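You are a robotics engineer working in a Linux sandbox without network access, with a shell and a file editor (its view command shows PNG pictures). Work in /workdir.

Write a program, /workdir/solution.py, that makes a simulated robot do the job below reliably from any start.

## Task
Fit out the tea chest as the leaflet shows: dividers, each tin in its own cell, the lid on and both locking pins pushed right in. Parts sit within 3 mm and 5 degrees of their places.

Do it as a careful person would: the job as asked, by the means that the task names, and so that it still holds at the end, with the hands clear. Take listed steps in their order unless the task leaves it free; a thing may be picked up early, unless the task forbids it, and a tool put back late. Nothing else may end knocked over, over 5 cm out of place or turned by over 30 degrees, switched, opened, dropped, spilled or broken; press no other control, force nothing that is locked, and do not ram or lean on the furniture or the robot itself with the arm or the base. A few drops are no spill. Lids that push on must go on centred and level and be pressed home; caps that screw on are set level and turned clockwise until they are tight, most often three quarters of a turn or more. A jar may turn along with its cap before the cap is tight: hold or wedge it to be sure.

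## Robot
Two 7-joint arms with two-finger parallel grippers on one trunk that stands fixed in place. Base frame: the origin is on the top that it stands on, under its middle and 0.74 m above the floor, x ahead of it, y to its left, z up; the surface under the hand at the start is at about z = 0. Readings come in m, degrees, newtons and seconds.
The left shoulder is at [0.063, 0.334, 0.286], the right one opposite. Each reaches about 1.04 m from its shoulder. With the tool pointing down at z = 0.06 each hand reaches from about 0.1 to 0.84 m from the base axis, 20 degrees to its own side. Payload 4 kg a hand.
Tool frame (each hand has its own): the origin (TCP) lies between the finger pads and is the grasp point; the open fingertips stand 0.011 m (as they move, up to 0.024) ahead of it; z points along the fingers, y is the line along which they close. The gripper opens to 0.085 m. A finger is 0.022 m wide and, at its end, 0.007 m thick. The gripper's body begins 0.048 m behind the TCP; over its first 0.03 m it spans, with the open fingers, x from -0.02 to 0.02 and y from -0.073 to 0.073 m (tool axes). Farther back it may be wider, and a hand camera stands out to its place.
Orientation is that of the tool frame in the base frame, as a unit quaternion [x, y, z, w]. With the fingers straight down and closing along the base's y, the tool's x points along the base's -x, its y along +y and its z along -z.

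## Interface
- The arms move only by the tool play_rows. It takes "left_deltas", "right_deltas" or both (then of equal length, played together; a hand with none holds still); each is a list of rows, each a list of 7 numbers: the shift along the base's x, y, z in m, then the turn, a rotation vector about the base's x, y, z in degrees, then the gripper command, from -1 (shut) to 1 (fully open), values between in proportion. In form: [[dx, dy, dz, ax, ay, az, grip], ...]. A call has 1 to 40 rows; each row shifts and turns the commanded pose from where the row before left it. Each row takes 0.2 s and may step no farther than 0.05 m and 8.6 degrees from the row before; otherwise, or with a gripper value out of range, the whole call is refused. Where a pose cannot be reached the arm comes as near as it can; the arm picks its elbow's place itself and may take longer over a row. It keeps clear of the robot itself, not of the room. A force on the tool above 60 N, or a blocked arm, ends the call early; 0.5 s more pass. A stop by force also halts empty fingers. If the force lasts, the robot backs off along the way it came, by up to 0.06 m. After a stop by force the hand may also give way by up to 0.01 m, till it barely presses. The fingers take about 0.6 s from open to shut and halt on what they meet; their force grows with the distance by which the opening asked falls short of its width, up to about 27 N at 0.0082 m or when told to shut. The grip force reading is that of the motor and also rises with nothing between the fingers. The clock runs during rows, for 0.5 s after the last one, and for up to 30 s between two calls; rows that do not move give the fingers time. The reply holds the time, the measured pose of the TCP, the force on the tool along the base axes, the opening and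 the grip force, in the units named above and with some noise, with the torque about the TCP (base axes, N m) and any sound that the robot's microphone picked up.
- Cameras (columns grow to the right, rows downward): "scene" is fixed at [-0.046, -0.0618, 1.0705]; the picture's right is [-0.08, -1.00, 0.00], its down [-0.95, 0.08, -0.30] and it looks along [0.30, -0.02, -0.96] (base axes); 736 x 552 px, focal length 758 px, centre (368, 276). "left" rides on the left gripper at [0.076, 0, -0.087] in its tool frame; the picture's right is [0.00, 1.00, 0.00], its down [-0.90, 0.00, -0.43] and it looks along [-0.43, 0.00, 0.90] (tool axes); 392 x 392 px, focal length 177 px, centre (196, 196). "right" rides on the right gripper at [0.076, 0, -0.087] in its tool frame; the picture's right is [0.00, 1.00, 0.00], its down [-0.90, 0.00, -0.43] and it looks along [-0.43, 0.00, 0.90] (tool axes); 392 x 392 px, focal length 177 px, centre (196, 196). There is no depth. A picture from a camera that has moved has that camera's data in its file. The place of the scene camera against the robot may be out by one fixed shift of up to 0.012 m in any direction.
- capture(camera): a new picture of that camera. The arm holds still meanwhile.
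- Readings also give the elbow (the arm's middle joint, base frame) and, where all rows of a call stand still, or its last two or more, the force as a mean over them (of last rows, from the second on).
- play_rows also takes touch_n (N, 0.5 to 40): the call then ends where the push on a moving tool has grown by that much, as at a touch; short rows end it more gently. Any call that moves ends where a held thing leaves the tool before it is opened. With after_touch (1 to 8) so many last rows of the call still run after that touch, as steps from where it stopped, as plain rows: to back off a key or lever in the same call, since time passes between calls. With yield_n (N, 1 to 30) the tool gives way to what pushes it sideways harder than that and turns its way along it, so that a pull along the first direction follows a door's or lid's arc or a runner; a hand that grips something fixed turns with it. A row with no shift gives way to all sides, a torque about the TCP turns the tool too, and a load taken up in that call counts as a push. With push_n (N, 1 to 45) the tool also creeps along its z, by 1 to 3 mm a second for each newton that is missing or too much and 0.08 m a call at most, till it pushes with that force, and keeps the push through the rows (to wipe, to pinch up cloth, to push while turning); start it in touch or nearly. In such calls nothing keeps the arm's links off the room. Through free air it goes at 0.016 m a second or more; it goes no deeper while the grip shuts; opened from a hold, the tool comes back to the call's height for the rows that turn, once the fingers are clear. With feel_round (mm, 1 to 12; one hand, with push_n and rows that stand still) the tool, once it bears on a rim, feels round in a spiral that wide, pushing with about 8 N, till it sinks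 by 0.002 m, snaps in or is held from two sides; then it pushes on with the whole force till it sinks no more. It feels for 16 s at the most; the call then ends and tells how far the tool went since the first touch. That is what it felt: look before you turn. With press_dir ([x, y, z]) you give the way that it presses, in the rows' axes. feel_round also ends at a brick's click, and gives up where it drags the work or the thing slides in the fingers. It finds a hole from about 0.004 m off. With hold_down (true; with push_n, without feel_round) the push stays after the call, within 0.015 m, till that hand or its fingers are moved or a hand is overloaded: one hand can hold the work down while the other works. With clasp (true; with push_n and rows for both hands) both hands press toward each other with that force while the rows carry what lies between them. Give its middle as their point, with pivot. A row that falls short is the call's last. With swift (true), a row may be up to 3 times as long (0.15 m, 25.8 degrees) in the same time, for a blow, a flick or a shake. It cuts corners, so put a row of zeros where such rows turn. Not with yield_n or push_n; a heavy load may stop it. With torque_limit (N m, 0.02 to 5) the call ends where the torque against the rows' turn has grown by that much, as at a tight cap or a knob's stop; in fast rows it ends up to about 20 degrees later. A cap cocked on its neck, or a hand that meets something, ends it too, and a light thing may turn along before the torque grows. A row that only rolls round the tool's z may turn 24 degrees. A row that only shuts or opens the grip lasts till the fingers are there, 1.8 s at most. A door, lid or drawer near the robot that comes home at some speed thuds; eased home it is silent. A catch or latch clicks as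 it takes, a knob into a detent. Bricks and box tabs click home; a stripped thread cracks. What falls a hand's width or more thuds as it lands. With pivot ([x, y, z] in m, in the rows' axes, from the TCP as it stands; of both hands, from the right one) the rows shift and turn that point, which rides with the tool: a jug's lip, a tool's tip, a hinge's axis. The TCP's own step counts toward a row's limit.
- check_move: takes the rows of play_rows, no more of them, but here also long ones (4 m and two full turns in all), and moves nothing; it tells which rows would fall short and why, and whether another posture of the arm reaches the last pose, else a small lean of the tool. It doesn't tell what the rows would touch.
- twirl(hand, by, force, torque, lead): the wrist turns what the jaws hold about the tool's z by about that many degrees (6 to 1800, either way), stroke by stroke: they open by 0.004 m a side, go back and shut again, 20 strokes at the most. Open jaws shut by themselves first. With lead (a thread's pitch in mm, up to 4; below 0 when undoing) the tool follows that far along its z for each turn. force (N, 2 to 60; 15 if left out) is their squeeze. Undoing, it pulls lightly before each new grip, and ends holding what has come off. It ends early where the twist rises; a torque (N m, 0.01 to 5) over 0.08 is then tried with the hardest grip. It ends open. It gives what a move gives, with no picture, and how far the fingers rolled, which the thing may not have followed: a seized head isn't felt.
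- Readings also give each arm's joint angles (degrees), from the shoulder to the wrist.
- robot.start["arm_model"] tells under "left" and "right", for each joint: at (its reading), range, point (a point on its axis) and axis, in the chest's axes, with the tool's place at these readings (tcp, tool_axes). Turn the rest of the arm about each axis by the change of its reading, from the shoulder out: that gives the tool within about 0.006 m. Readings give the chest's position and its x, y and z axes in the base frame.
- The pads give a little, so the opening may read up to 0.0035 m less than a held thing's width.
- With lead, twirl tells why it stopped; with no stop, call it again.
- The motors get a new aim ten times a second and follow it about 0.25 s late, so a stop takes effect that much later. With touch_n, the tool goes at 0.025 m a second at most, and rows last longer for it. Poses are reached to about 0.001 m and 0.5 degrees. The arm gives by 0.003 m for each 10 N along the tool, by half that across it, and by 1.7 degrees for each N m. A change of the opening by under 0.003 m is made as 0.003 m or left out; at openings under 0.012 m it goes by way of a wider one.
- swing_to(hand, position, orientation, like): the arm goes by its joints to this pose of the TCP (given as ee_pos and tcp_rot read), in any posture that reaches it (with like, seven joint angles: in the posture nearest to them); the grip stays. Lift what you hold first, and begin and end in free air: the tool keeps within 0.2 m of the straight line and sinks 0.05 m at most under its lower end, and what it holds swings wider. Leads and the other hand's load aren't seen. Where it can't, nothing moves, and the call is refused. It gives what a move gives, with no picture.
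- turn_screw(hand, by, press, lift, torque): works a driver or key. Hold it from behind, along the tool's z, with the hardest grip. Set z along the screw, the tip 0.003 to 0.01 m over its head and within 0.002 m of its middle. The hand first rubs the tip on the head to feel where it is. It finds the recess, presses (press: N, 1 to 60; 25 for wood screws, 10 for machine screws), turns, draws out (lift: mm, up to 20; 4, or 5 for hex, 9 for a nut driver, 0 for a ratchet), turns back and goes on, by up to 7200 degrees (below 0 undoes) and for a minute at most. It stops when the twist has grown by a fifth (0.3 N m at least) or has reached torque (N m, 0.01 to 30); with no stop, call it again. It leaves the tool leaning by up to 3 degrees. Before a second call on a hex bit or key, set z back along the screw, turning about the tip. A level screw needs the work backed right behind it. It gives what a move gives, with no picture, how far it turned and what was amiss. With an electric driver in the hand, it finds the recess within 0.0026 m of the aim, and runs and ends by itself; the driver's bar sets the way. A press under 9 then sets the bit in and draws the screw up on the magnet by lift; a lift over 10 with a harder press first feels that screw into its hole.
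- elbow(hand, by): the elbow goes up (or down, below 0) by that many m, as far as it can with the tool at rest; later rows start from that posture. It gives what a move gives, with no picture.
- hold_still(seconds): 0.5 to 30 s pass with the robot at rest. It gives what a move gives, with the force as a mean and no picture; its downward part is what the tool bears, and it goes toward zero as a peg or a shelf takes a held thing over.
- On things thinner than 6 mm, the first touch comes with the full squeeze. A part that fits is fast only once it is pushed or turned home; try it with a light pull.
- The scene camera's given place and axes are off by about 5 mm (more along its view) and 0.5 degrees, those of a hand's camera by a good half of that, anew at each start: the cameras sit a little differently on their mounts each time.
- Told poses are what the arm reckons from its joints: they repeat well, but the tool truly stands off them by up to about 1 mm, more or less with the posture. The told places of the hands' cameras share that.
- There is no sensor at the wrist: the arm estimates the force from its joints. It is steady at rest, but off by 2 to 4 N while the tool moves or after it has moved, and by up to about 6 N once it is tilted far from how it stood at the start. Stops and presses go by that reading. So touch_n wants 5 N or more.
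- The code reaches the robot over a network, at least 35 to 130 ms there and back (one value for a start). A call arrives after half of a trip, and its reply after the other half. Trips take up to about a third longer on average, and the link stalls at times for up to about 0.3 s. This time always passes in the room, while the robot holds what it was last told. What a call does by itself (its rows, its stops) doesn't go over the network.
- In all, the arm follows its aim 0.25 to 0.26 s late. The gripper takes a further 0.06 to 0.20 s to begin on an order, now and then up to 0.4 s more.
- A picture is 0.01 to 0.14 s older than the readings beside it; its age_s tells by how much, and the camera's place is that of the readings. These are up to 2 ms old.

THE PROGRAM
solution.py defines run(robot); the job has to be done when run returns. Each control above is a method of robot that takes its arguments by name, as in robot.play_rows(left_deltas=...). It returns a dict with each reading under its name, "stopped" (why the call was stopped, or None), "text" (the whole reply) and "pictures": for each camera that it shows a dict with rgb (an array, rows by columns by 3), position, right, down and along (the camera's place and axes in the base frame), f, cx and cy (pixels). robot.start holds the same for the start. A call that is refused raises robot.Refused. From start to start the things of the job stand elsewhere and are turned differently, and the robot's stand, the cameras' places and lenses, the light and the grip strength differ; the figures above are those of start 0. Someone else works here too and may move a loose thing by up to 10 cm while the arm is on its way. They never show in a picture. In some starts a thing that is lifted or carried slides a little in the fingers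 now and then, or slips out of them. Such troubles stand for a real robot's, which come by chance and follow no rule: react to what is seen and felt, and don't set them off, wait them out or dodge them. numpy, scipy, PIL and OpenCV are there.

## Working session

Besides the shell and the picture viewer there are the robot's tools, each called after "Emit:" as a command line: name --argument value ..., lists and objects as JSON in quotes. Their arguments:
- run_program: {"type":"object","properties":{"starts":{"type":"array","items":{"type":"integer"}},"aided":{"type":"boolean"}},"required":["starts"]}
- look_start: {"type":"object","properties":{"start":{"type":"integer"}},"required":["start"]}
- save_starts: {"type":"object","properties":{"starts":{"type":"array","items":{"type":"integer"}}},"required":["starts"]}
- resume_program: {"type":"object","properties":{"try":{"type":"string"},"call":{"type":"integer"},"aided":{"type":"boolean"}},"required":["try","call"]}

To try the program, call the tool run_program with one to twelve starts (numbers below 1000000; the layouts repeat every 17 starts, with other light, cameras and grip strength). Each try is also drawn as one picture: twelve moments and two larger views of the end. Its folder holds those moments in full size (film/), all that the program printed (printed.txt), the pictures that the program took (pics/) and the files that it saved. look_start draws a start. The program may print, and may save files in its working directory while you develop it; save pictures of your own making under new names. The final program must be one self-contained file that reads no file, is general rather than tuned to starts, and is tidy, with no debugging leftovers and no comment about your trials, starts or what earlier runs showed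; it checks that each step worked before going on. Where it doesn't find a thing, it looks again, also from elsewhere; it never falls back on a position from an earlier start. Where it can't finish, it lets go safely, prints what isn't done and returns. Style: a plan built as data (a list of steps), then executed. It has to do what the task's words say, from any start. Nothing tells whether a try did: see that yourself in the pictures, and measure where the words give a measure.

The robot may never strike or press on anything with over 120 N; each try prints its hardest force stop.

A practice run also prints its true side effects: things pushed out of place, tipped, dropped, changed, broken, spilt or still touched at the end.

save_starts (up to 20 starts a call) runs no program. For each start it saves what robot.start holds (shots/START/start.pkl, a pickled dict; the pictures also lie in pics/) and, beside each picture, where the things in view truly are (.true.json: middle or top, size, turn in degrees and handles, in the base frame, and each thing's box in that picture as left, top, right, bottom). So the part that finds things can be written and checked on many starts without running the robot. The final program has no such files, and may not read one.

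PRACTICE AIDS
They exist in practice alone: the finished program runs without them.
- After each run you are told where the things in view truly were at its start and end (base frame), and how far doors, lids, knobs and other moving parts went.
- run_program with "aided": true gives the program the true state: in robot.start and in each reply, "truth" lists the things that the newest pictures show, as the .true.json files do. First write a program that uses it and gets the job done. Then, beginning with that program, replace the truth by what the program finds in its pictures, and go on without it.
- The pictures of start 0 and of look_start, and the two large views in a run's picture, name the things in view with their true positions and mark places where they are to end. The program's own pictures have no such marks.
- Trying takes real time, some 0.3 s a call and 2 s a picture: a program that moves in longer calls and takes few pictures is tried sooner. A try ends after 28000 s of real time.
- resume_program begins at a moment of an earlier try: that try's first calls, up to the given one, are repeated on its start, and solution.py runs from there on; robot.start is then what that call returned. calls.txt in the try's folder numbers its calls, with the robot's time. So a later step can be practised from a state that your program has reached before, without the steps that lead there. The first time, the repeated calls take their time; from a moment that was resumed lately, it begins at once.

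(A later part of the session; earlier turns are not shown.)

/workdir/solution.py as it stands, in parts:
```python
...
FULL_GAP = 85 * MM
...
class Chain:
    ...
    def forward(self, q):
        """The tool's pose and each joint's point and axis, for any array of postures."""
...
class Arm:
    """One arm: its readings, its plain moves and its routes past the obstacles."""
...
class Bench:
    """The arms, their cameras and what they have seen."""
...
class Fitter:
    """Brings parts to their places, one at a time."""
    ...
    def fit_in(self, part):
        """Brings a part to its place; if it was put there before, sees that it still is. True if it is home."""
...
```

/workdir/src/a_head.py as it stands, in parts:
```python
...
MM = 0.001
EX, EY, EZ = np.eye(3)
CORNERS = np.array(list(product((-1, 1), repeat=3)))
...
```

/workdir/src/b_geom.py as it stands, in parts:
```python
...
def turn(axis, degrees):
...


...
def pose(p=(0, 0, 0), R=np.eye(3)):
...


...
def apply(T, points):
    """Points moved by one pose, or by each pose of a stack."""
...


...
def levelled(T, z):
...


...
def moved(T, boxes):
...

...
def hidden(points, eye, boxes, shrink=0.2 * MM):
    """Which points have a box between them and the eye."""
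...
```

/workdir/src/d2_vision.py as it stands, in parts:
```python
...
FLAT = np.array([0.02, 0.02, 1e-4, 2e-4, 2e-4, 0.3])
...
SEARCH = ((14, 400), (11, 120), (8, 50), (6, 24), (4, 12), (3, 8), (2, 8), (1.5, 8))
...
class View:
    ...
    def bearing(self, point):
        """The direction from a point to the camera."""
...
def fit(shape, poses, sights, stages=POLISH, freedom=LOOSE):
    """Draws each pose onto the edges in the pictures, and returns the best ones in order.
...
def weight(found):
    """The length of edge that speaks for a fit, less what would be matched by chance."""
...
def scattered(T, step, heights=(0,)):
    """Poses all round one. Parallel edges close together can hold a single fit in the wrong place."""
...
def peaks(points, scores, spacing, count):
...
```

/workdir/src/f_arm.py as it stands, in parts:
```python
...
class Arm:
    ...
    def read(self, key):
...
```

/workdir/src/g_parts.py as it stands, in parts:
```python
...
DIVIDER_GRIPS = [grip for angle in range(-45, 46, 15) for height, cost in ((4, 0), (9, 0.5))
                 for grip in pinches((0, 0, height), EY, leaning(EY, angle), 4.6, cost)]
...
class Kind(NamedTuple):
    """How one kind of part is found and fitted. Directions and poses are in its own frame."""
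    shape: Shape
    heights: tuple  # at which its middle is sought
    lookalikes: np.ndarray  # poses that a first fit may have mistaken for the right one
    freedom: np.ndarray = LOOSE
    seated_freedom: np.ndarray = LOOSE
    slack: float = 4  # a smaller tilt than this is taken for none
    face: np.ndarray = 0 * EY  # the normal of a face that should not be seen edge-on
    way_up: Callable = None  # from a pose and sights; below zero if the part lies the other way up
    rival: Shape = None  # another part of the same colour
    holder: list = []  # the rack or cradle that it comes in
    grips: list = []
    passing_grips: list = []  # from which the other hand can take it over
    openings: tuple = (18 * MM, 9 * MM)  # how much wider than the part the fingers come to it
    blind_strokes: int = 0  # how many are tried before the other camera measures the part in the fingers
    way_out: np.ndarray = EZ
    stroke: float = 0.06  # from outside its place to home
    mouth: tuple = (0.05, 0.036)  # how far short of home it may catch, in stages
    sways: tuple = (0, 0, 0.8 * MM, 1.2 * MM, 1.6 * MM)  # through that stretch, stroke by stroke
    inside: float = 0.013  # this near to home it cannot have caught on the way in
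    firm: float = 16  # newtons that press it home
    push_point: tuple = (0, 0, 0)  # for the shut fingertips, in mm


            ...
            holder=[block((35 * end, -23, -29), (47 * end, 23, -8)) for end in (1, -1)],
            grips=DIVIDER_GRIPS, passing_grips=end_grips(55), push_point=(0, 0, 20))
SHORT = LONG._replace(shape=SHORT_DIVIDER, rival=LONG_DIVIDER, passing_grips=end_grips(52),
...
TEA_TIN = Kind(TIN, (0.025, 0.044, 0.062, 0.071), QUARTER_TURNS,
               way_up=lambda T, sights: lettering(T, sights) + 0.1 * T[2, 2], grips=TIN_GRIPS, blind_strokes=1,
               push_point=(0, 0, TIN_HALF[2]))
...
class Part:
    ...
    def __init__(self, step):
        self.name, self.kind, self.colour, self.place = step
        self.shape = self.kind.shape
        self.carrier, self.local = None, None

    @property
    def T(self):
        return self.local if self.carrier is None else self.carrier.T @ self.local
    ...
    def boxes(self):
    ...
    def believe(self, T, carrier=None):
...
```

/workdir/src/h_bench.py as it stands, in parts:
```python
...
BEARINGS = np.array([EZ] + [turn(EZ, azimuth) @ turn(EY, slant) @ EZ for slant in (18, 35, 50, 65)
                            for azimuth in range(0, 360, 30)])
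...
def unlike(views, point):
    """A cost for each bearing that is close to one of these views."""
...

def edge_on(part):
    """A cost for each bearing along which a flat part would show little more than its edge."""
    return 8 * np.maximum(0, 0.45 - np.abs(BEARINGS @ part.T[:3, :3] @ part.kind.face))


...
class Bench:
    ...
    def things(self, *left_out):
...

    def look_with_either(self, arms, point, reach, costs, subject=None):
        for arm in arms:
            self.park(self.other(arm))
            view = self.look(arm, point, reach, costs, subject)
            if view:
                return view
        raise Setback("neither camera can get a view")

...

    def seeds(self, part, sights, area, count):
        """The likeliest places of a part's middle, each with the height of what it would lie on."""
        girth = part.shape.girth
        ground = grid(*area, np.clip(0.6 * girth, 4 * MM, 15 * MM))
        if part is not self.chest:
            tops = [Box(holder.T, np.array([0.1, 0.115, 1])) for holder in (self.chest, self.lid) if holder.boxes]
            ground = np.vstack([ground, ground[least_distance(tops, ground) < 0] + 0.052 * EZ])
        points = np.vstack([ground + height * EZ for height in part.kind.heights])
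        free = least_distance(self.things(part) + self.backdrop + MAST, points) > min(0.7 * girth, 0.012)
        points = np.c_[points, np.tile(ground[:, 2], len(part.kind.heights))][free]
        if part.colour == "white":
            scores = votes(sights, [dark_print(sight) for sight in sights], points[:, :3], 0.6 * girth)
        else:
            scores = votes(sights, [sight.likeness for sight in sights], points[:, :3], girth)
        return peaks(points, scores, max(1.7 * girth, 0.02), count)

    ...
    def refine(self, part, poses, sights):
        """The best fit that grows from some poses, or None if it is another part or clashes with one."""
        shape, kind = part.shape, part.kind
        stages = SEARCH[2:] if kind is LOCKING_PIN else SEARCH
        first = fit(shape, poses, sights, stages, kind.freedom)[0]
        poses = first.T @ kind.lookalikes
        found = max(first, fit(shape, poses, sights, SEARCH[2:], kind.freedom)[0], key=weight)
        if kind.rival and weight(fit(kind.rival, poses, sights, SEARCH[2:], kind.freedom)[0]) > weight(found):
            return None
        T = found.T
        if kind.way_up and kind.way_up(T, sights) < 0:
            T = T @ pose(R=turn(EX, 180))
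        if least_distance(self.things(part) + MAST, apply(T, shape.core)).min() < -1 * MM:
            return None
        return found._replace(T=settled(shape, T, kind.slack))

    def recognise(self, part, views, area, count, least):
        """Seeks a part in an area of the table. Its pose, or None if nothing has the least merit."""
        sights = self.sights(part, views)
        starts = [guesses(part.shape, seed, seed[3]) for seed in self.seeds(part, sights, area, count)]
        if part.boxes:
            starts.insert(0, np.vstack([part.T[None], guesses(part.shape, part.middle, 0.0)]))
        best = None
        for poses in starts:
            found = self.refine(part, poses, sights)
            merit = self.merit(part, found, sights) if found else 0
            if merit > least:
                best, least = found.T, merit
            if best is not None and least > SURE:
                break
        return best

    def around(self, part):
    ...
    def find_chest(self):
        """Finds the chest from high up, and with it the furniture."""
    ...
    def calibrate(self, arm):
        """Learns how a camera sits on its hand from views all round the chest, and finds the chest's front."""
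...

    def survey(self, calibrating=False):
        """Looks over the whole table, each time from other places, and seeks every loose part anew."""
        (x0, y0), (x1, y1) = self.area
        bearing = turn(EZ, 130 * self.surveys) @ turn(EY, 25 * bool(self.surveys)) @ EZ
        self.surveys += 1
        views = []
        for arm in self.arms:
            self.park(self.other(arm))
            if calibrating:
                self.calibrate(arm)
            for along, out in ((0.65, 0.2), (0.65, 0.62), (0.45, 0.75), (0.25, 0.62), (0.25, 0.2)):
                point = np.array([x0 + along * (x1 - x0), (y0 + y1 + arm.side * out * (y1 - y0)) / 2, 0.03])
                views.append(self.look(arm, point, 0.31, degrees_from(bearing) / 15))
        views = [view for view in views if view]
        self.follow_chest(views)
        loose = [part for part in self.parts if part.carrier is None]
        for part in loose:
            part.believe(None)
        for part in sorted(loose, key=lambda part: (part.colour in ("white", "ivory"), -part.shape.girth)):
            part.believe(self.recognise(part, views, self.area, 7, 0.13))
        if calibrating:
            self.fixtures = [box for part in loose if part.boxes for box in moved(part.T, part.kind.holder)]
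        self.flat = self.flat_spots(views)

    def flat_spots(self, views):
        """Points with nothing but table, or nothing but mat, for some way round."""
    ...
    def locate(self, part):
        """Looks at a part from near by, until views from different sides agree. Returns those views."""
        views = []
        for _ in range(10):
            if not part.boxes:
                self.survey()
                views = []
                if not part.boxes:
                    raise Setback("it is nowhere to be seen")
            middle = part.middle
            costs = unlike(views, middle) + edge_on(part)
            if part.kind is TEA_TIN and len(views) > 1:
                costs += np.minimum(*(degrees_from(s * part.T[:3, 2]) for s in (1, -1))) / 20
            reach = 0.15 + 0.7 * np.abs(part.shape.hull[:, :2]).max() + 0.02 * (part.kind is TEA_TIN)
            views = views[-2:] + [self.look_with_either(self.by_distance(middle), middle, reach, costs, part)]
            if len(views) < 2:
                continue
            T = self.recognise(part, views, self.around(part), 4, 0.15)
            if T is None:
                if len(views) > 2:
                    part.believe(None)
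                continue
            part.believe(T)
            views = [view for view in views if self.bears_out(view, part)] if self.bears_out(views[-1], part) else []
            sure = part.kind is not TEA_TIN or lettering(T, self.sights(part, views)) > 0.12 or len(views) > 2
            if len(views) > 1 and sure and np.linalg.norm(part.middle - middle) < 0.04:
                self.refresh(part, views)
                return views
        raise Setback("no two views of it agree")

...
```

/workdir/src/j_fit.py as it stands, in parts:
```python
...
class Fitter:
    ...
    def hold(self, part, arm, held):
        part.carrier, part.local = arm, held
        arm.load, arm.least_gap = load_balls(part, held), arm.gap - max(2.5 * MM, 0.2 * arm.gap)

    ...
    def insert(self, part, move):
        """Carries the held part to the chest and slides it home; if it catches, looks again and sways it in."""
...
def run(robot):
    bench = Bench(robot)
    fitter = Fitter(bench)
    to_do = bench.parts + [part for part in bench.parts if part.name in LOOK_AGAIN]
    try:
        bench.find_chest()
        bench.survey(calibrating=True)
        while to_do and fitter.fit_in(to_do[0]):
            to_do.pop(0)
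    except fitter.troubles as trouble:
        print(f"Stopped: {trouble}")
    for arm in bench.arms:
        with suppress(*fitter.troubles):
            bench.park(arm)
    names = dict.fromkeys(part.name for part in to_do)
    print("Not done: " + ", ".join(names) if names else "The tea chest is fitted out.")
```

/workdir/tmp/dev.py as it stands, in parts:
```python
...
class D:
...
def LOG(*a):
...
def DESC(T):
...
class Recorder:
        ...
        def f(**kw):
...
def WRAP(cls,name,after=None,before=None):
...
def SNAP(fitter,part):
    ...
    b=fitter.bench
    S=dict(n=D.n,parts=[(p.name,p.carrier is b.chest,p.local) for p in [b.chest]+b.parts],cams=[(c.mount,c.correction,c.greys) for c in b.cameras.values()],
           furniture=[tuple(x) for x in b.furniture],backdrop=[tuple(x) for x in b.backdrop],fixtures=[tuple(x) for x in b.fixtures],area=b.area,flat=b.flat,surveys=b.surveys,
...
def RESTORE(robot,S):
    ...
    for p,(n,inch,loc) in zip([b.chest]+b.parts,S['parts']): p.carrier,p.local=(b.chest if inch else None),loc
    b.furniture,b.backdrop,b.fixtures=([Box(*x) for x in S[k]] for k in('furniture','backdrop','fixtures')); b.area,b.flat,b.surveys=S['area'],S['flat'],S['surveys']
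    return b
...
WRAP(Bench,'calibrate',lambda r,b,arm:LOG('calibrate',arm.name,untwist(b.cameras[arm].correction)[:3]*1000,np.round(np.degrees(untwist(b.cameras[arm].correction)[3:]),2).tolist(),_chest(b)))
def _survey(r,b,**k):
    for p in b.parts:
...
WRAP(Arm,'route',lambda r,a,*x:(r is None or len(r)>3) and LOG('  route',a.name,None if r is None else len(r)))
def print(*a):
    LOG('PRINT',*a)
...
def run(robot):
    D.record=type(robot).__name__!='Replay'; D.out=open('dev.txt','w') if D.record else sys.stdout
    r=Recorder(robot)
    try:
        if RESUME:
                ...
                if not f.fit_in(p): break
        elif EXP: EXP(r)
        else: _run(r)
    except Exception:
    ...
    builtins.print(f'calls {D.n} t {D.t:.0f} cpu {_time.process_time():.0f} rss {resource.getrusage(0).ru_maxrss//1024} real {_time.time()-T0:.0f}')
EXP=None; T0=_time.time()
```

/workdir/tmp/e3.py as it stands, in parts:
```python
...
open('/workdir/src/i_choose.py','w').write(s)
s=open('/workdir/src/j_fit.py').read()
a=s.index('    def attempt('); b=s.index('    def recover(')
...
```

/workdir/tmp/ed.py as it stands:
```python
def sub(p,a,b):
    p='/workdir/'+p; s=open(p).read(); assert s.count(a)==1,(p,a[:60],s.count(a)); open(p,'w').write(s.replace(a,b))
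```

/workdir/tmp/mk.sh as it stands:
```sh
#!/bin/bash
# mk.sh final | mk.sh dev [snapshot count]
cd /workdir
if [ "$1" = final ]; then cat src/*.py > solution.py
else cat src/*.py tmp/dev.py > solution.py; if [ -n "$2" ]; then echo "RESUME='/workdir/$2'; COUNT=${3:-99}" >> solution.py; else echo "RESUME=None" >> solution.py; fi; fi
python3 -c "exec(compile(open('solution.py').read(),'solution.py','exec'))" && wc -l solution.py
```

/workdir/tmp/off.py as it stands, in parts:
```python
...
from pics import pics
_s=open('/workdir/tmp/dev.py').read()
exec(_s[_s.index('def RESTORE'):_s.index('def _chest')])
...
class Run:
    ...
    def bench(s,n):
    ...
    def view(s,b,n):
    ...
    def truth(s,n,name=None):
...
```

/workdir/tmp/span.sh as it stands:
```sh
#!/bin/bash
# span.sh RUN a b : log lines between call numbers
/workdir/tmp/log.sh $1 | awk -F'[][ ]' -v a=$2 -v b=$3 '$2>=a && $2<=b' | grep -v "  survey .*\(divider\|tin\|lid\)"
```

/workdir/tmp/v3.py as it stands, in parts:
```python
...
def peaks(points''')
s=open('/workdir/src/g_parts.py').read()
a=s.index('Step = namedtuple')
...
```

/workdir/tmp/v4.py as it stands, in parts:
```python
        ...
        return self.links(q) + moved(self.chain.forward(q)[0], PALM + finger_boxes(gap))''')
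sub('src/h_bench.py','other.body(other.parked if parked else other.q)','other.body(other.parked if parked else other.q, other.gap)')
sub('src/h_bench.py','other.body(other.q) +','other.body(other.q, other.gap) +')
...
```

View /workdir/tmp/a.png

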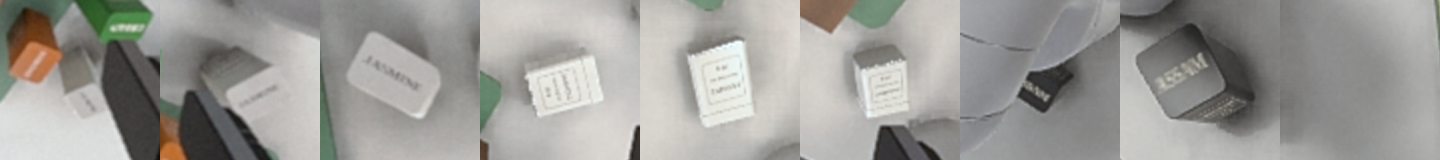

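```bash
cd /workdir && python3 - <<'EOF'
import sys; sys.path.insert(0,'tmp')
from ed import sub
h='src/h_bench.py'; g='src/g_parts.py'; j='src/j_fit.py'
sub(h,'''def edge_on(part):
    """A cost for each bearing along which a flat part would show little more than its edge."""
    return 8 * np.maximum(0, 0.45 - np.abs(BEARINGS @ part.T[:3, :3] @ part.kind.face))
''','''def edge_on(part, views):
    """A cost for each bearing that shows a flat part by its edge, or by the same face as one of these views."""
    normal = part.T[:3, :3] @ part.kind.face
    facing = BEARINGS @ normal
    shown = [facing * (view.bearing(part.middle) @ normal) > 0 for view in views]
    return 8 * np.maximum(0, 0.4 - np.abs(facing)) + 2 * np.sum(shown, 0)


def doubt(points, decoys):
    """Halves the credit of each point for every time that a closer look found nothing there."""
    return 0.5 ** sum(np.linalg.norm((points - decoy)[..., :2], axis=-1) < 0.03 for decoy in decoys)
''')
sub(h,'''    def look_with_either(''','''    def screened(self, part, reach):
        """A cost for each bearing from which other things hide some of a part."""
        box, eyes = part.boxes[0], part.middle + reach * BEARINGS
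        corners = np.broadcast_to(apply(box.T, 0.9 * CORNERS * box.half)[:, None], (len(CORNERS), *eyes.shape))
        return 4 * hidden(corners, eyes, self.things(part)).mean(0)

    def look_with_either(''')
sub(h,'''    def seeds(self, part, sights, area, count):''','''    def seeds(self, part, sights, area, count, decoys):''')
sub(h,'''        if part is not self.chest:
            tops =''','''        if part.handled:
            tops =''')
sub(h,'''        return peaks(points, scores, max''','''        return peaks(points, scores * doubt(points[:, :3], decoys), max''')
sub(h,'''        T = found.T
        if kind.way_up''','''        if kind.racked_height:
            racked = fit(shape, scattered(levelled(found.T, kind.racked_height), 6 * MM), sights, SEARCH[2:], FLAT)[0]
            found = racked if weight(racked) > 0.7 * weight(found) else found
        T = found.T
        if kind.way_up''')
sub(h,'''    def recognise(self, part, views, area, count, least):''','''    def recognise(self, part, views, area, count, least, decoys=()):''')
sub(h,'''self.seeds(part, sights, area, count)]''','''self.seeds(part, sights, area, count, decoys)]''')
sub(h,'''            merit = self.merit(part, found, sights) if found else 0
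            if merit > least:''','''            if not found:
                continue
            enough = min(1.0, found.seen / (24000 * part.shape.girth))
            merit = self.merit(part, found, sights) * enough * doubt(found.T[:3, 3], decoys)
            if merit > least:''')
sub(h,'''    def survey(self, calibrating=False):
        """Looks over the whole table, each time from other places, and seeks every loose part anew."""
        (x0, y0), (x1, y1) = self.area
''','''    def survey(self, wanted=None):
        """Looks over the whole table, each time from other places, and seeks every loose part anew."""
        (x0, y0), (x1, y1) = self.area
        first = not self.surveys
''')
sub(h,'''            if calibrating:
                self.calibrate(arm)''','''            if first:
                self.calibrate(arm)''')
sub(h,'''        loose = [part for part in self.parts if part.carrier is None]
        for part in loose:
            part.believe(None)
        for part in sorted(loose, key=lambda part: (part.colour in ("white", "ivory"), -part.shape.girth)):
            part.believe(self.recognise(part, views, self.area, 7, 0.13))
        if calibrating:
            self.fixtures = [box for part in loose if part.boxes for box in moved(part.T, part.kind.holder)]
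        self.flat = self.flat_spots(views)
''','''        loose = {part: part.T for part in self.parts if part.carrier is None}
        for part in loose:
            part.believe(None)
        for part in sorted(loose, key=lambda part: (part.colour in ("white", "ivory"), -part.shape.girth)):
            count, least = (24, 0.06) if part is wanted else (14, 0.11)
            part.believe(loose[part])
            part.believe(self.recognise(part, views, self.area, count, least, part.decoys))
        self.flat = self.flat_spots(views)

    def take_stock(self):
        """Finds the chest and the parts, and notes the racks and cradles in which these stand."""
        self.find_chest()
        while self.surveys < 3 and not all(part.boxes for part in self.parts):
            self.survey()
        self.fixtures = [box for part in self.parts if part.boxes for box in moved(part.T, part.kind.holder)]
''')
sub(h,'''                self.survey()
                views = []''','''                self.survey(part)
                views = []''')
sub(h,'''            costs = unlike(views, middle) + edge_on(part)
''','''            reach = 0.15 + 0.7 * np.abs(part.shape.hull[:, :2]).max() + 0.02 * (part.kind is TEA_TIN)
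            costs = unlike(views, middle) + edge_on(part, views[-1:]) + self.screened(part, reach)
''')
sub(h,'''            reach = 0.15 + 0.7 * np.abs(part.shape.hull[:, :2]).max() + 0.02 * (part.kind is TEA_TIN)
            views = views[-2:]''','''            views = views[-2:]''')
sub(h,'''                if len(views) > 2:
                    part.believe(None)''','''                if len(views) > 2:
                    part.decoys.append(middle)
                    part.believe(None)''')
sub(g,'''    holder: list = []  # the rack or cradle that it comes in
''','''    holder: list = []  # the rack or cradle that it comes in
    racked_height: float = 0.0  # at which it is taken to stand upright unless the pictures clearly speak against it
''')
sub(g,'''            grips=DIVIDER_GRIPS, passing''','''            racked_height=0.029, grips=DIVIDER_GRIPS, passing''')
sub(g,'''        self.carrier, self.local = None, None
''','''        self.carrier, self.local = None, None
        self.handled = False  # once it has been lifted it may have fallen on top of something
        self.decoys = []  # places at which it was sought in vain
''')
sub(j,'''        part.carrier, part.local = arm, held
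''','''        part.carrier, part.local, part.handled = arm, held, True
''')
sub(j,'''        bench.find_chest()
        bench.survey(calibrating=True)
''','''        bench.take_stock()
''')
sub('tmp/dev.py',"def _survey(r,b,**k):","def _survey(r,b,*a):")
EOF
cat > tmp/t5.py <<'EOF'
# redo surveys and locates offline with the present code
from off import *
import re
mode=sys.argv[1]
for run in sys.argv[2:]:
    R=Run(run); txt=open(R.dir+'/dev.txt').read(); t0=time.time()
    if mode=='survey':
      for n in map(int,re.findall(r'\[(\d+) [^\n]*\]   flat',txt)):
        b=R.bench(n); first=n<100; caps=[c for c in R.caps if c<=n]
        if first:
            k=[int(x) for x in re.findall(r'\[(\d+) [^\n]*\] calibrate',txt)]; caps=[c for c in caps if c>k[0]][:5]+[c for c in caps if c>k[1]][:5]
        else: caps=caps[-10:]
        V=[R.view(b,c) for c in caps]; loose=[p for p in b.parts if p.carrier is None]
        for p in loose: p.believe(None)
        o=[]
        for p in sorted(loose,key=lambda part:(part.colour in("white","ivory"),-part.shape.girth)):
            p.believe(b.recognise(p,V,b.area,14,.11)); T=[t for c in caps for t in R.truth(c,p.name)]
            if not p.boxes: o.append(p.name+' None'); continue
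            if not T: o.append(p.name+' no truth'); continue
            c=p.T[:3,3]+(p.name=='lid')*.035*EZ; t=min(T,key=lambda t:np.linalg.norm(c-t['centre'])); d=(c-t['centre'])*1000
            if np.linalg.norm(d)>6: o.append(f'{p.name} {d}')
        print(run[4:],n,'%.0fs'%(time.time()-t0),o,flush=True)
    else:
      for m in re.finditer(r'\[(\d+) [^\n]*\] locate \[(.*?)\] y(\S+) t(\S+) (\d) views',txt):
        n=int(m[1]); b=R.bench(n-1); p=b.current
        if mode not in p.name: continue
        p.believe(pose(np.array(m[2].split(),float)/1000,turn(EZ,float(m[3])))); V=[R.view(b,c) for c in [c for c in R.caps if c<=n][-int(m[5]):]]
        T=b.recognise(p,V,b.around(p),4,.15); G=R.truth(n,p.name)
        if T is None: print(run[4:],n,p.name,'None'); continue
        t=min(G,key=lambda t:np.linalg.norm(T[:3,3]-t['centre'])); d=(T[:3,3]-t['centre'])*1000; tl=np.degrees(np.arccos(min(1,T[2,2])))
        if np.linalg.norm(d)>2 or abs(tl-t['tilt'])>3 and mode!=' pin': print(run[4:],n,p.name,d,'t %.1f'%tl,t['tilt'])
EOF
(python3 tmp/t5.py survey 014_start{1,2,4,7,8,9,12,14} > tmp/o1.txt 2>&1 &); python3 tmp/t5.py divider 014_start{1,2,4,7,8,9,12,14} 013_start{3,6,8,13,15}; python3 tmp/t5.py " pin" 014_start{1,2,4,7,8,9,12,14}; sleep 120; cat tmp/o1.txt
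```

```text
start15 72 back long divider [-2.    1.41  0.01] t 0.0 0
start1 583 left pin None
start1 613 left pin [0.41 1.88 1.87] t 0.0 0
start2 666 left pin [-1.17  1.67  1.2 ] t 0.0 0
start2 702 right pin [-0.95 -2.16  0.86] t 0.0 0
start7 559 left pin [-0.06  3.09  1.34] t 0.0 28
start9 677 right pin [0.26 2.27 1.17] t 0.0 0
start12 770 right pin [-0.04  2.12  0.93] t 0.0 0
start1 68 16s []
start1 499 22s []
start1 608 27s ['left pin [0.12 3.44 5.19]']
start2 66 11s []
start4 66 15s []
start7 66 16s []
start8 69 17s []
start9 74 21s []
start12 65 15s ['black tin None', 'white tin [-134.   -714.63   16.23]']
start12 562 24s []
start12 730 26s []
start14 67 10s []
```

```bash
cd /workdir && python3 - <<'EOF'
import sys; sys.path.insert(0,'tmp')
from ed import sub
p='tmp/dev.py'
sub(p,"def print(*a):",'''# ---- practice only: let go of a carried part at a chance moment, to exercise the recoveries
D.drop_at=None; D.drops={}
def _arm_drop(r,f,p,m,v):
    key='divider' if 'divider' in p.name else p.name.split()[-1]
    D.drop_at=None
    if D.drops.get(p.name,0)<2 and D.rng.uniform()<INJECT.get(key,0)*.3**D.drops.get(p.name,0): D.drop_at=(D.t+D.rng.uniform(3,9),m.arm,p)
WRAP(Fitter,'grasp',_arm_drop)
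_call=Arm.call
def call(arm,control,**kw):
    if not D.drop_at or D.drop_at[1] is not arm or arm.load is None: return _call(arm,control,**kw)
    left=D.drop_at[0]-D.t
    if control=='swing_to':
        q=np.array(kw['like']); takes=1+np.abs(q-arm.q).max()/22
        if left>takes: return _call(arm,control,**kw)
        if left>1:
            q=arm.q+(q-arm.q)*(left/takes); T=arm.chain.forward(q)[0]
            _call(arm,control,hand=arm.name,position=T[:3,3].tolist(),orientation=Rotation.from_matrix(T[:3,:3]).as_quat().tolist(),like=q.tolist())
    elif left>0: return _call(arm,control,**kw)
    p=D.drop_at[2]; D.drop_at=None; D.drops[p.name]=D.drops.get(p.name,0)+1; LOG('INJECTED DROP',DESC(p.T))
    row=lambda g:{arm.name+'_deltas':[[0.,0,0,0,0,0,g]]*3}
    arm.robot.play_rows(**row(min(1,2*(arm.gap+.012)/FULL_GAP-1)))
    return _call(arm,'play_rows',**row(-1.))
Arm.call=call
def print(*a):''')
sub(p,"    r=Recorder(robot)\n","    r=Recorder(robot); D.rng=np.random.default_rng(int(_time.time()*1000)%10**6+os.getpid())\n")
sub(p,"        elif EXP: EXP(r)\n",'''        elif ONLY:
            b=Bench(r); f=Fitter(b); b.take_stock(); res=[]
            for p in b.parts:
                if any(k in p.name for k in ONLY): res.append(p.name.split()[0][:2]+('+' if f.fit_in(p) else 'FAIL'))
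            builtins.print(' '.join(res))
''')
sub(p,"EXP=None; T0","INJECT={}; ONLY=None; T0")
sub(p,"S=dict(n=D.n,","S=dict(n=D.n,extra=[(p.handled,p.decoys) for p in b.parts],")
sub(p,"    b.furniture,b.backdrop","    for p,x in zip(b.parts,S.get('extra',[])): p.handled,p.decoys=x\n    b.furniture,b.backdrop")
EOF
tmp/mk.sh dev && echo "INJECT={'divider':.8,'lid':1,'pin':1}; ONLY=['divider','lid',' pin']" >> solution.py
```

```text
2311 solution.py
```

Emit:
run_program --starts '[0,3,5,7,9,10,13,14]' --aided true

```text
start 0: the program ran to its end; ended at 1918 s after 928 calls; force stops 0; side effects: none; picture: runs/015_start0/film.png
truly, at the start (base frame, m): long divider middle [0.213, -0.365, 0.029], turned -89.0 degrees; short divider middle [0.303, -0.364, 0.029], turned -89.0 degrees; long divider middle [0.258, -0.364, 0.029], turned -89.0 degrees; short divider middle [0.348, -0.363, 0.029], turned -89.0 degrees; red tea tin middle [0.379, -0.479, 0.041], turned -53.0 degrees; blue tea tin middle [0.3, 0.005, 0.019], turned 2.0 degrees; yellow tea tin middle [0.309, -0.477, 0.041], turned 170.0 degrees; green tea tin middle [0.116, 0.064, 0.032], turned -15.0 degrees; black tea tin middle [0.068, -0.452, 0.032], turned 83.0 degrees; orange tea tin middle [0.065, 0.132, 0.032], turned 180.0 degrees; purple tea tin middle [0.421, 0.071, 0.041], turned -88.0 degrees; white tea tin middle [0.085, 0.225, 0.032], turned -60.0 degrees; pink tea tin middle [0.356, 0.069, 0.041], turned -88.0 degrees; chest lid middle [0.356, 0.214, 0.044], turned -88.0 degrees; locking pin middle [0.403, -0.33, 0.019], turned 91.0 degrees; locking pin middle [0.404, -0.388, 0.019], turned -89.0 degrees
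truly, at the end (base frame, m): red tea tin middle [0.379, -0.479, 0.041], turned -53.0 degrees; blue tea tin middle [0.3, 0.005, 0.019], turned 2.0 degrees; yellow tea tin middle [0.309, -0.477, 0.041], turned 170.0 degrees; green tea tin middle [0.116, 0.064, 0.032], turned -15.0 degrees; orange tea tin middle [0.065, 0.132, 0.032], turned 180.0 degrees; white tea tin middle [0.085, 0.225, 0.032], turned -60.0 degrees; chest lid middle [0.284, -0.122, 0.075], turned -90.0 degrees; locking pin middle [0.241, -0.261, 0.006], turned -130.0 degrees; tea chest middle [0.284, -0.123, 0.029], turned -90.0 degrees; cutting board middle [0.309, -0.409, 0.011], turned -89.0 degrees; leaflet middle [0.568, -0.093, 0.133], turned -90.0 degrees
solution.py:1628: UserWarning: Optimal rotation is not uniquely or poorly defined for the given sets of vectors.
  R = Rotation.align_vectors(sides, [-first.T[:3, 2], -second.T[:3, 2]])[0].as_matrix()
ba+ fr+ le+ ri+ li+ le+ riFAIL
calls 927 t 1918 cpu 143 rss 306 real 1682

start 3: the program ran to its end; ended at 3864 s after 1678 calls; force stops 0; side effects: none; picture: runs/015_start3/film.png
truly, at the start (base frame, m): long divider middle [0.27, -0.424, 0.029], turned -91.0 degrees; short divider middle [0.36, -0.427, 0.029], turned -91.0 degrees; long divider middle [0.315, -0.426, 0.029], turned -91.0 degrees; short divider middle [0.405, -0.428, 0.029], turned -91.0 degrees; red tea tin middle [0.436, -0.571, 0.041], turned -91.0 degrees; blue tea tin middle [0.324, 0.005, 0.041], turned -90.0 degrees; yellow tea tin middle [0.338, -0.592, 0.041], turned -73.0 degrees; green tea tin middle [0.231, 0.042, 0.041], turned -90.0 degrees; black tea tin middle [0.059, -0.512, 0.032], turned -38.0 degrees; orange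 tea tin middle [0.09, 0.02, 0.032], turned 120.0 degrees; purple tea tin middle [0.476, 0.005, 0.041], turned -94.0 degrees; pink tea tin middle [0.389, 0.005, 0.041], turned -90.0 degrees; chest lid middle [0.394, 0.15, 0.044], turned -90.0 degrees; locking pin middle [0.46, -0.397, 0.019], turned 89.0 degrees; locking pin middle [0.459, -0.455, 0.019], turned -91.0 degrees; cruet stand middle [0.617, -0.56, 0.043], turned -77.0 degrees
truly, at the end (base frame, m): long divider middle [0.361, -0.059, 0.002], turned -179.0 degrees; red tea tin middle [0.436, -0.571, 0.041], turned -91.0 degrees; blue tea tin middle [0.326, 0.013, 0.041], turned -93.0 degrees; yellow tea tin middle [0.338, -0.592, 0.041], turned -73.0 degrees; green tea tin middle [0.231, 0.042, 0.041], turned -90.0 degrees; black tea tin middle [0.059, -0.512, 0.032], turned -38.0 degrees; orange tea tin middle [0.09, 0.02, 0.032], turned 120.0 degrees; purple tea tin middle [0.477, 0.006, 0.041], turned -93.0 degrees; white tea tin middle [0.166, 0.174, 0.019], turned -76.0 degrees; pink tea tin middle [0.549, 0.171, 0.032], turned 0.0 degrees; chest lid middle [0.334, -0.176, 0.075], turned -90.0 degrees; locking pin middle [0.334, -0.08, 0.048], turned 91.0 degrees; locking pin middle [0.4, -0.147, 0.089], turned 42.0 degrees; tea chest middle [0.334, -0.175, 0.029], turned -90.0 degrees; cutting board middle [0.364, -0.472, 0.011], turned -91.0 degrees
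ba+ frFAIL le+ ri+ li+ le+ riFAIL
calls 1674 t 3864 cpu 662 rss 351 real 3869

start 5: the program ran to its end; ended at 3849 s after 1586 calls; force stops 0; side effects: none; picture: runs/015_start5/film.png
truly, at the start (base frame, m): long divider middle [0.251, -0.105, 0.029], turned -88.0 degrees; short divider middle [0.341, -0.102, 0.029], turned -88.0 degrees; long divider middle [0.296, -0.104, 0.029], turned -88.0 degrees; short divider middle [0.386, -0.1, 0.029], turned -88.0 degrees; red tea tin middle [0.441, -0.187, 0.041], turned 32.0 degrees; blue tea tin middle [0.332, 0.326, 0.041], turned -91.0 degrees; yellow tea tin middle [0.332, -0.227, 0.041], turned 143.0 degrees; green tea tin middle [0.267, 0.346, 0.041], turned -91.0 degrees; black tea tin middle [0.239, -0.247, 0.041], turned -53.0 degrees; orange tea tin middle [0.159, 0.334, 0.032], turned 20.0 degrees; purple tea tin middle [0.464, 0.282, 0.038], turned 117.0 degrees; white tea tin middle [0.094, 0.473, 0.032], turned 101.0 degrees; pink tea tin middle [0.397, 0.325, 0.041], turned -91.0 degrees; chest lid middle [0.403, 0.47, 0.044], turned -91.0 degrees; locking pin middle [0.44, -0.066, 0.019], turned 92.0 degrees; locking pin middle [0.442, -0.124, 0.019], turned -88.0 degrees
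truly, at the end (base frame, m): short divider middle [0.368, 0.007, 0.006], turned -178.0 degrees; red tea tin middle [0.441, -0.187, 0.041], turned 32.0 degrees; blue tea tin middle [0.332, 0.327, 0.041], turned -92.0 degrees; yellow tea tin middle [0.332, -0.227, 0.041], turned 143.0 degrees; green tea tin middle [0.267, 0.346, 0.041], turned -91.0 degrees; black tea tin middle [0.239, -0.247, 0.041], turned -53.0 degrees; orange tea tin middle [0.159, 0.334, 0.032], turned 20.0 degrees; purple tea tin middle [0.453, 0.265, 0.024], turned 161.0 degrees; white tea tin middle [0.094, 0.473, 0.032], turned 101.0 degrees; pink tea tin middle [0.399, 0.324, 0.041], turned -90.0 degrees; chest lid middle [0.334, 0.124, 0.075], turned -90.0 degrees; locking pin middle [0.292, 0.233, 0.006], turned 15.0 degrees
ba+ fr+ leFAIL ri+ li+ leFAIL riFAIL
calls 1584 t 3849 cpu 783 rss 340 real 4009

start 7: the program ran to its end; ended at 1601 s after 783 calls; force stops 0; side effects: none; picture: runs/015_start7/film.png
truly, at the start (base frame, m): long divider middle [0.248, -0.104, 0.029], turned -94.0 degrees; short divider middle [0.338, -0.11, 0.029], turned -94.0 degrees; long divider middle [0.293, -0.107, 0.029], turned -94.0 degrees; short divider middle [0.383, -0.114, 0.029], turned -94.0 degrees; red tea tin middle [0.469, -0.309, 0.037], turned -29.0 degrees; blue tea tin middle [0.289, 0.296, 0.041], turned -94.0 degrees; yellow tea tin middle [0.304, -0.268, 0.041], turned -15.0 degrees; green tea tin middle [0.23, 0.329, 0.041], turned -102.0 degrees; black tea tin middle [0.248, -0.247, 0.041], turned -94.0 degrees; orange tea tin middle [0.172, 0.426, 0.032], turned 38.0 degrees; purple tea tin middle [0.468, 0.292, 0.041], turned -155.0 degrees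; white tea tin middle [0.17, 0.497, 0.032], turned -174.0 degrees; pink tea tin middle [0.361, 0.296, 0.041], turned -66.0 degrees; chest lid middle [0.419, 0.47, 0.044], turned 125.0 degrees; locking pin middle [0.44, -0.086, 0.019], turned 86.0 degrees; locking pin middle [0.436, -0.143, 0.019], turned -94.0 degrees
truly, at the end (base frame, m): red tea tin middle [0.469, -0.309, 0.037], turned -29.0 degrees; blue tea tin middle [0.289, 0.296, 0.041], turned -94.0 degrees; yellow tea tin middle [0.304, -0.268, 0.041], turned -15.0 degrees; green tea tin middle [0.23, 0.329, 0.041], turned -102.0 degrees; black tea tin middle [0.248, -0.247, 0.041], turned -94.0 degrees; orange tea tin middle [0.172, 0.426, 0.032], turned 38.0 degrees; purple tea tin middle [0.405, 0.281, 0.041], turned 175.0 degrees; white tea tin middle [0.17, 0.497, 0.032], turned -174.0 degrees; pink tea tin middle [0.353, 0.291, 0.041], turned -75.0 degrees; chest lid middle [0.322, 0.133, 0.075], turned 91.0 degrees; locking pin middle [0.402, -0.238, 0.015], turned 0.0 degrees; locking pin middle [0.324, 0.037, 0.048], turned -89.0 degrees; tea chest middle [0.323, 0.132, 0.029], turned -89.0 degrees; cutting board middle [0.34, -0.156, 0.011], turned -94.0 degrees; leaflet middle [0.617, 0.108, 0.133], turned -89.0 degrees; cutting board middle [0.354, 0.41, 0.005], turned -90.0 degrees
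ba+ fr+ le+ ri+ li+ leFAIL ri+
calls 783 t 1601 cpu 152 rss 338 real 1425

start 9: the program ran to its end; ended at 3578 s after 1514 calls; force stops 0; side effects: none; picture: runs/015_start9/film.png
truly, at the start (base frame, m): long divider middle [0.172, -0.233, 0.029], turned -86.0 degrees; short divider middle [0.262, -0.226, 0.029], turned -86.0 degrees; long divider middle [0.217, -0.229, 0.029], turned -86.0 degrees; short divider middle [0.307, -0.222, 0.029], turned -86.0 degrees; red tea tin middle [0.382, -0.38, 0.041], turned 46.0 degrees; blue tea tin middle [0.236, 0.173, 0.037], turned -138.0 degrees; yellow tea tin middle [0.276, -0.324, 0.041], turned -172.0 degrees; green tea tin middle [0.171, 0.239, 0.041], turned -90.0 degrees; black tea tin middle [-0.025, -0.238, 0.032], turned 66.0 degrees; orange tea tin middle [0.095, 0.23, 0.032], turned -8.0 degrees; purple tea tin middle [0.384, 0.21, 0.041], turned 100.0 degrees; pink tea tin middle [0.301, 0.218, 0.041], turned -90.0 degrees; chest lid middle [0.307, 0.362, 0.044], turned -90.0 degrees; locking pin middle [0.359, -0.186, 0.019], turned 94.0 degrees; locking pin middle [0.363, -0.244, 0.019], turned -86.0 degrees; leaflet middle [0.521, 0.048, 0.133], turned -91.0 degrees
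truly, at the end (base frame, m): short divider middle [0.363, 0.152, 0.008], turned -45.0 degrees; long divider middle [0.257, 0.025, 0.03], turned -90.0 degrees; short divider middle [0.234, 0.053, 0.03], turned -180.0 degrees; red tea tin middle [0.134, -0.305, 0.027], turned 19.0 degrees; blue tea tin middle [0.236, 0.173, 0.037], turned -138.0 degrees; yellow tea tin middle [-0.004, -0.267, 0.032], turned -83.0 degrees; green tea tin middle [0.171, 0.239, 0.041], turned -90.0 degrees; black tea tin middle [-0.055, -0.221, 0.032], turned 127.0 degrees; orange tea tin middle [0.095, 0.23, 0.032], turned -8.0 degrees; purple tea tin middle [0.384, 0.21, 0.041], turned 100.0 degrees; pink tea tin middle [0.298, 0.221, 0.041], turned -90.0 degrees; chest lid middle [0.307, 0.362, 0.044], turned -90.0 degrees; locking pin middle [0.198, -0.318, 0.006], turned -143.0 degrees; locking pin middle [0.291, -0.372, 0.006], turned 78.0 degrees; cutting board middle [0.226, -0.164, 0.043], turned -168.0 degrees; cruet stand middle [0.522, -0.36, 0.043], turned -93.0 degrees
solution.py:1628: UserWarning: Optimal rotation is not uniquely or poorly defined for the given sets of vectors.
  R = Rotation.align_vectors(sides, [-first.T[:3, 2], -second.T[:3, 2]])[0].as_matrix()
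ba+ frFAIL le+ riFAIL liFAIL leFAIL riFAIL
calls 1514 t 3578 cpu 613 rss 364 real 3781

start 10: the program ran to its end; ended at 3512 s after 1555 calls; force stops 0; side effects: none; picture: runs/015_start10/film.png
truly, at the start (base frame, m): long divider middle [0.268, -0.092, 0.029], turned -92.0 degrees; short divider middle [0.358, -0.095, 0.029], turned -92.0 degrees; long divider middle [0.313, -0.094, 0.029], turned -92.0 degrees; short divider middle [0.403, -0.097, 0.029], turned -92.0 degrees; red tea tin middle [0.45, -0.204, 0.041], turned 169.0 degrees; blue tea tin middle [0.324, 0.305, 0.041], turned -90.0 degrees; yellow tea tin middle [0.353, -0.238, 0.041], turned -92.0 degrees; green tea tin middle [0.23, 0.321, 0.041], turned 149.0 degrees; black tea tin middle [0.091, -0.205, 0.032], turned 167.0 degrees; orange tea tin middle [0.268, 0.405, 0.041], turned 14.0 degrees; purple tea tin middle [0.454, 0.305, 0.041], turned -90.0 degrees; white tea tin middle [0.205, 0.5, 0.036], turned 174.0 degrees; pink tea tin middle [0.389, 0.305, 0.041], turned -90.0 degrees; chest lid middle [0.394, 0.45, 0.044], turned -90.0 degrees; locking pin middle [0.459, -0.067, 0.019], turned 88.0 degrees; locking pin middle [0.457, -0.125, 0.019], turned -92.0 degrees
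truly, at the end (base frame, m): red tea tin middle [0.45, -0.204, 0.041], turned 169.0 degrees; blue tea tin middle [0.324, 0.305, 0.041], turned -90.0 degrees; green tea tin middle [0.23, 0.321, 0.041], turned 149.0 degrees; black tea tin middle [0.091, -0.205, 0.032], turned 167.0 degrees; orange tea tin middle [0.268, 0.405, 0.041], turned 14.0 degrees; purple tea tin middle [0.454, 0.305, 0.041], turned -90.0 degrees; white tea tin middle [0.205, 0.5, 0.036], turned 174.0 degrees; pink tea tin middle [0.389, 0.305, 0.041], turned -90.0 degrees; chest lid middle [0.322, 0.115, 0.075], turned 83.0 degrees; locking pin middle [0.394, 0.158, 0.089], turned 85.0 degrees; locking pin middle [0.333, 0.21, 0.048], turned 83.0 degrees
ba+ fr+ le+ riFAIL li+ le+ riFAIL
calls 1553 t 3512 cpu 560 rss 564 real 3644

start 13: the program ran to its end; ended at 2304 s after 1028 calls; force stops 0; side effects: none; picture: runs/015_start13/film.png
truly, at the start (base frame, m): long divider middle [0.25, -0.197, 0.029], turned -90.0 degrees; short divider middle [0.34, -0.196, 0.029], turned -90.0 degrees; long divider middle [0.295, -0.196, 0.029], turned -90.0 degrees; short divider middle [0.385, -0.196, 0.029], turned -90.0 degrees; red tea tin middle [0.408, -0.365, 0.041], turned -57.0 degrees; blue tea tin middle [0.318, 0.233, 0.041], turned -32.0 degrees; yellow tea tin middle [0.321, -0.35, 0.041], turned -83.0 degrees; green tea tin middle [0.203, 0.233, 0.019], turned -61.0 degrees; black tea tin middle [0.113, -0.209, 0.032], turned 55.0 degrees; orange tea tin middle [0.133, 0.247, 0.032], turned 64.0 degrees; purple tea tin middle [0.466, 0.155, 0.024], turned 92.0 degrees; white tea tin middle [0.262, 0.422, 0.041], turned -163.0 degrees; pink tea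 tin middle [0.41, 0.242, 0.041], turned -91.0 degrees; chest lid middle [0.418, 0.387, 0.044], turned -91.0 degrees; locking pin middle [0.44, -0.164, 0.019], turned 90.0 degrees; locking pin middle [0.44, -0.222, 0.019], turned -90.0 degrees
truly, at the end (base frame, m): red tea tin middle [0.408, -0.365, 0.041], turned -57.0 degrees; blue tea tin middle [0.318, 0.233, 0.041], turned -32.0 degrees; green tea tin middle [0.203, 0.233, 0.019], turned -61.0 degrees; black tea tin middle [0.113, -0.209, 0.032], turned 55.0 degrees; orange tea tin middle [0.133, 0.247, 0.032], turned 64.0 degrees; purple tea tin middle [0.466, 0.155, 0.024], turned 92.0 degrees; white tea tin middle [0.262, 0.422, 0.041], turned -163.0 degrees; pink tea tin middle [0.41, 0.242, 0.041], turned -91.0 degrees; chest lid middle [0.334, 0.024, 0.075], turned -90.0 degrees; locking pin middle [0.334, 0.119, 0.048], turned 90.0 degrees; locking pin middle [0.296, 0.088, 0.089], turned 46.0 degrees; tea chest middle [0.334, 0.024, 0.029], turned -90.0 degrees; cutting board middle [0.345, -0.241, 0.011], turned -90.0 degrees
ba+ fr+ le+ ri+ li+ le+ riFAIL
calls 1027 t 2304 cpu 348 rss 338 real 2198

start 14: the program ran to its end; ended at 3907 s after 1712 calls; force stops 1, the hardest at 60 N; side effects: none; picture: runs/015_start14/film.png
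truly, at the start (base frame, m): long divider middle [0.27, -0.433, 0.029], turned -87.0 degrees; short divider middle [0.36, -0.429, 0.029], turned -87.0 degrees; long divider middle [0.315, -0.431, 0.029], turned -87.0 degrees; short divider middle [0.405, -0.427, 0.029], turned -87.0 degrees; red tea tin middle [0.482, -0.532, 0.041], turned 28.0 degrees; blue tea tin middle [0.329, 0.016, 0.041], turned -89.0 degrees; yellow tea tin middle [0.38, -0.538, 0.041], turned 49.0 degrees; green tea tin middle [0.263, 0.035, 0.041], turned -89.0 degrees; black tea tin middle [0.17, -0.499, 0.032], turned 45.0 degrees; orange tea tin middle [0.154, 0.063, 0.032], turned -14.0 degrees; purple tea tin middle [0.466, -0.012, 0.041], turned 13.0 degrees; white tea tin middle [0.099, 0.197, 0.032], turned 79.0 degrees; pink tea tin middle [0.394, 0.016, 0.041], turned -89.0 degrees; chest lid middle [0.431, 0.178, 0.044], turned 23.0 degrees; locking pin middle [0.458, -0.392, 0.019], turned 93.0 degrees; locking pin middle [0.461, -0.45, 0.019], turned -87.0 degrees
truly, at the end (base frame, m): red tea tin middle [0.483, -0.532, 0.041], turned 28.0 degrees; blue tea tin middle [0.329, 0.017, 0.041], turned -90.0 degrees; yellow tea tin middle [0.381, -0.538, 0.041], turned 49.0 degrees; green tea tin middle [0.263, 0.035, 0.041], turned -89.0 degrees; black tea tin middle [0.17, -0.499, 0.032], turned 45.0 degrees; orange tea tin middle [0.154, 0.063, 0.032], turned -14.0 degrees; purple tea tin middle [0.466, -0.012, 0.041], turned 13.0 degrees; white tea tin middle [0.099, 0.197, 0.032], turned 79.0 degrees; pink tea tin middle [0.394, 0.016, 0.041], turned -89.0 degrees; chest lid middle [0.356, -0.226, 0.075], turned -82.0 degrees; locking pin middle [0.343, -0.132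, 0.048], turned 98.0 degrees; locking pin middle [0.416, -0.217, 0.089], turned 30.0 degrees; cruet stand middle [0.633, -0.543, 0.043], turned -83.0 degrees; cutting board middle [0.368, -0.473, 0.011], turned -87.0 degrees; leaflet middle [0.619, -0.165, 0.133], turned -91.0 degrees; tea chest middle [0.356, -0.226, 0.029], turned -82.0 degrees
ba+ fr+ le+ ri+ li+ le+ riFAIL
calls 1712 t 3907 cpu 643 rss 349 real 3877
```

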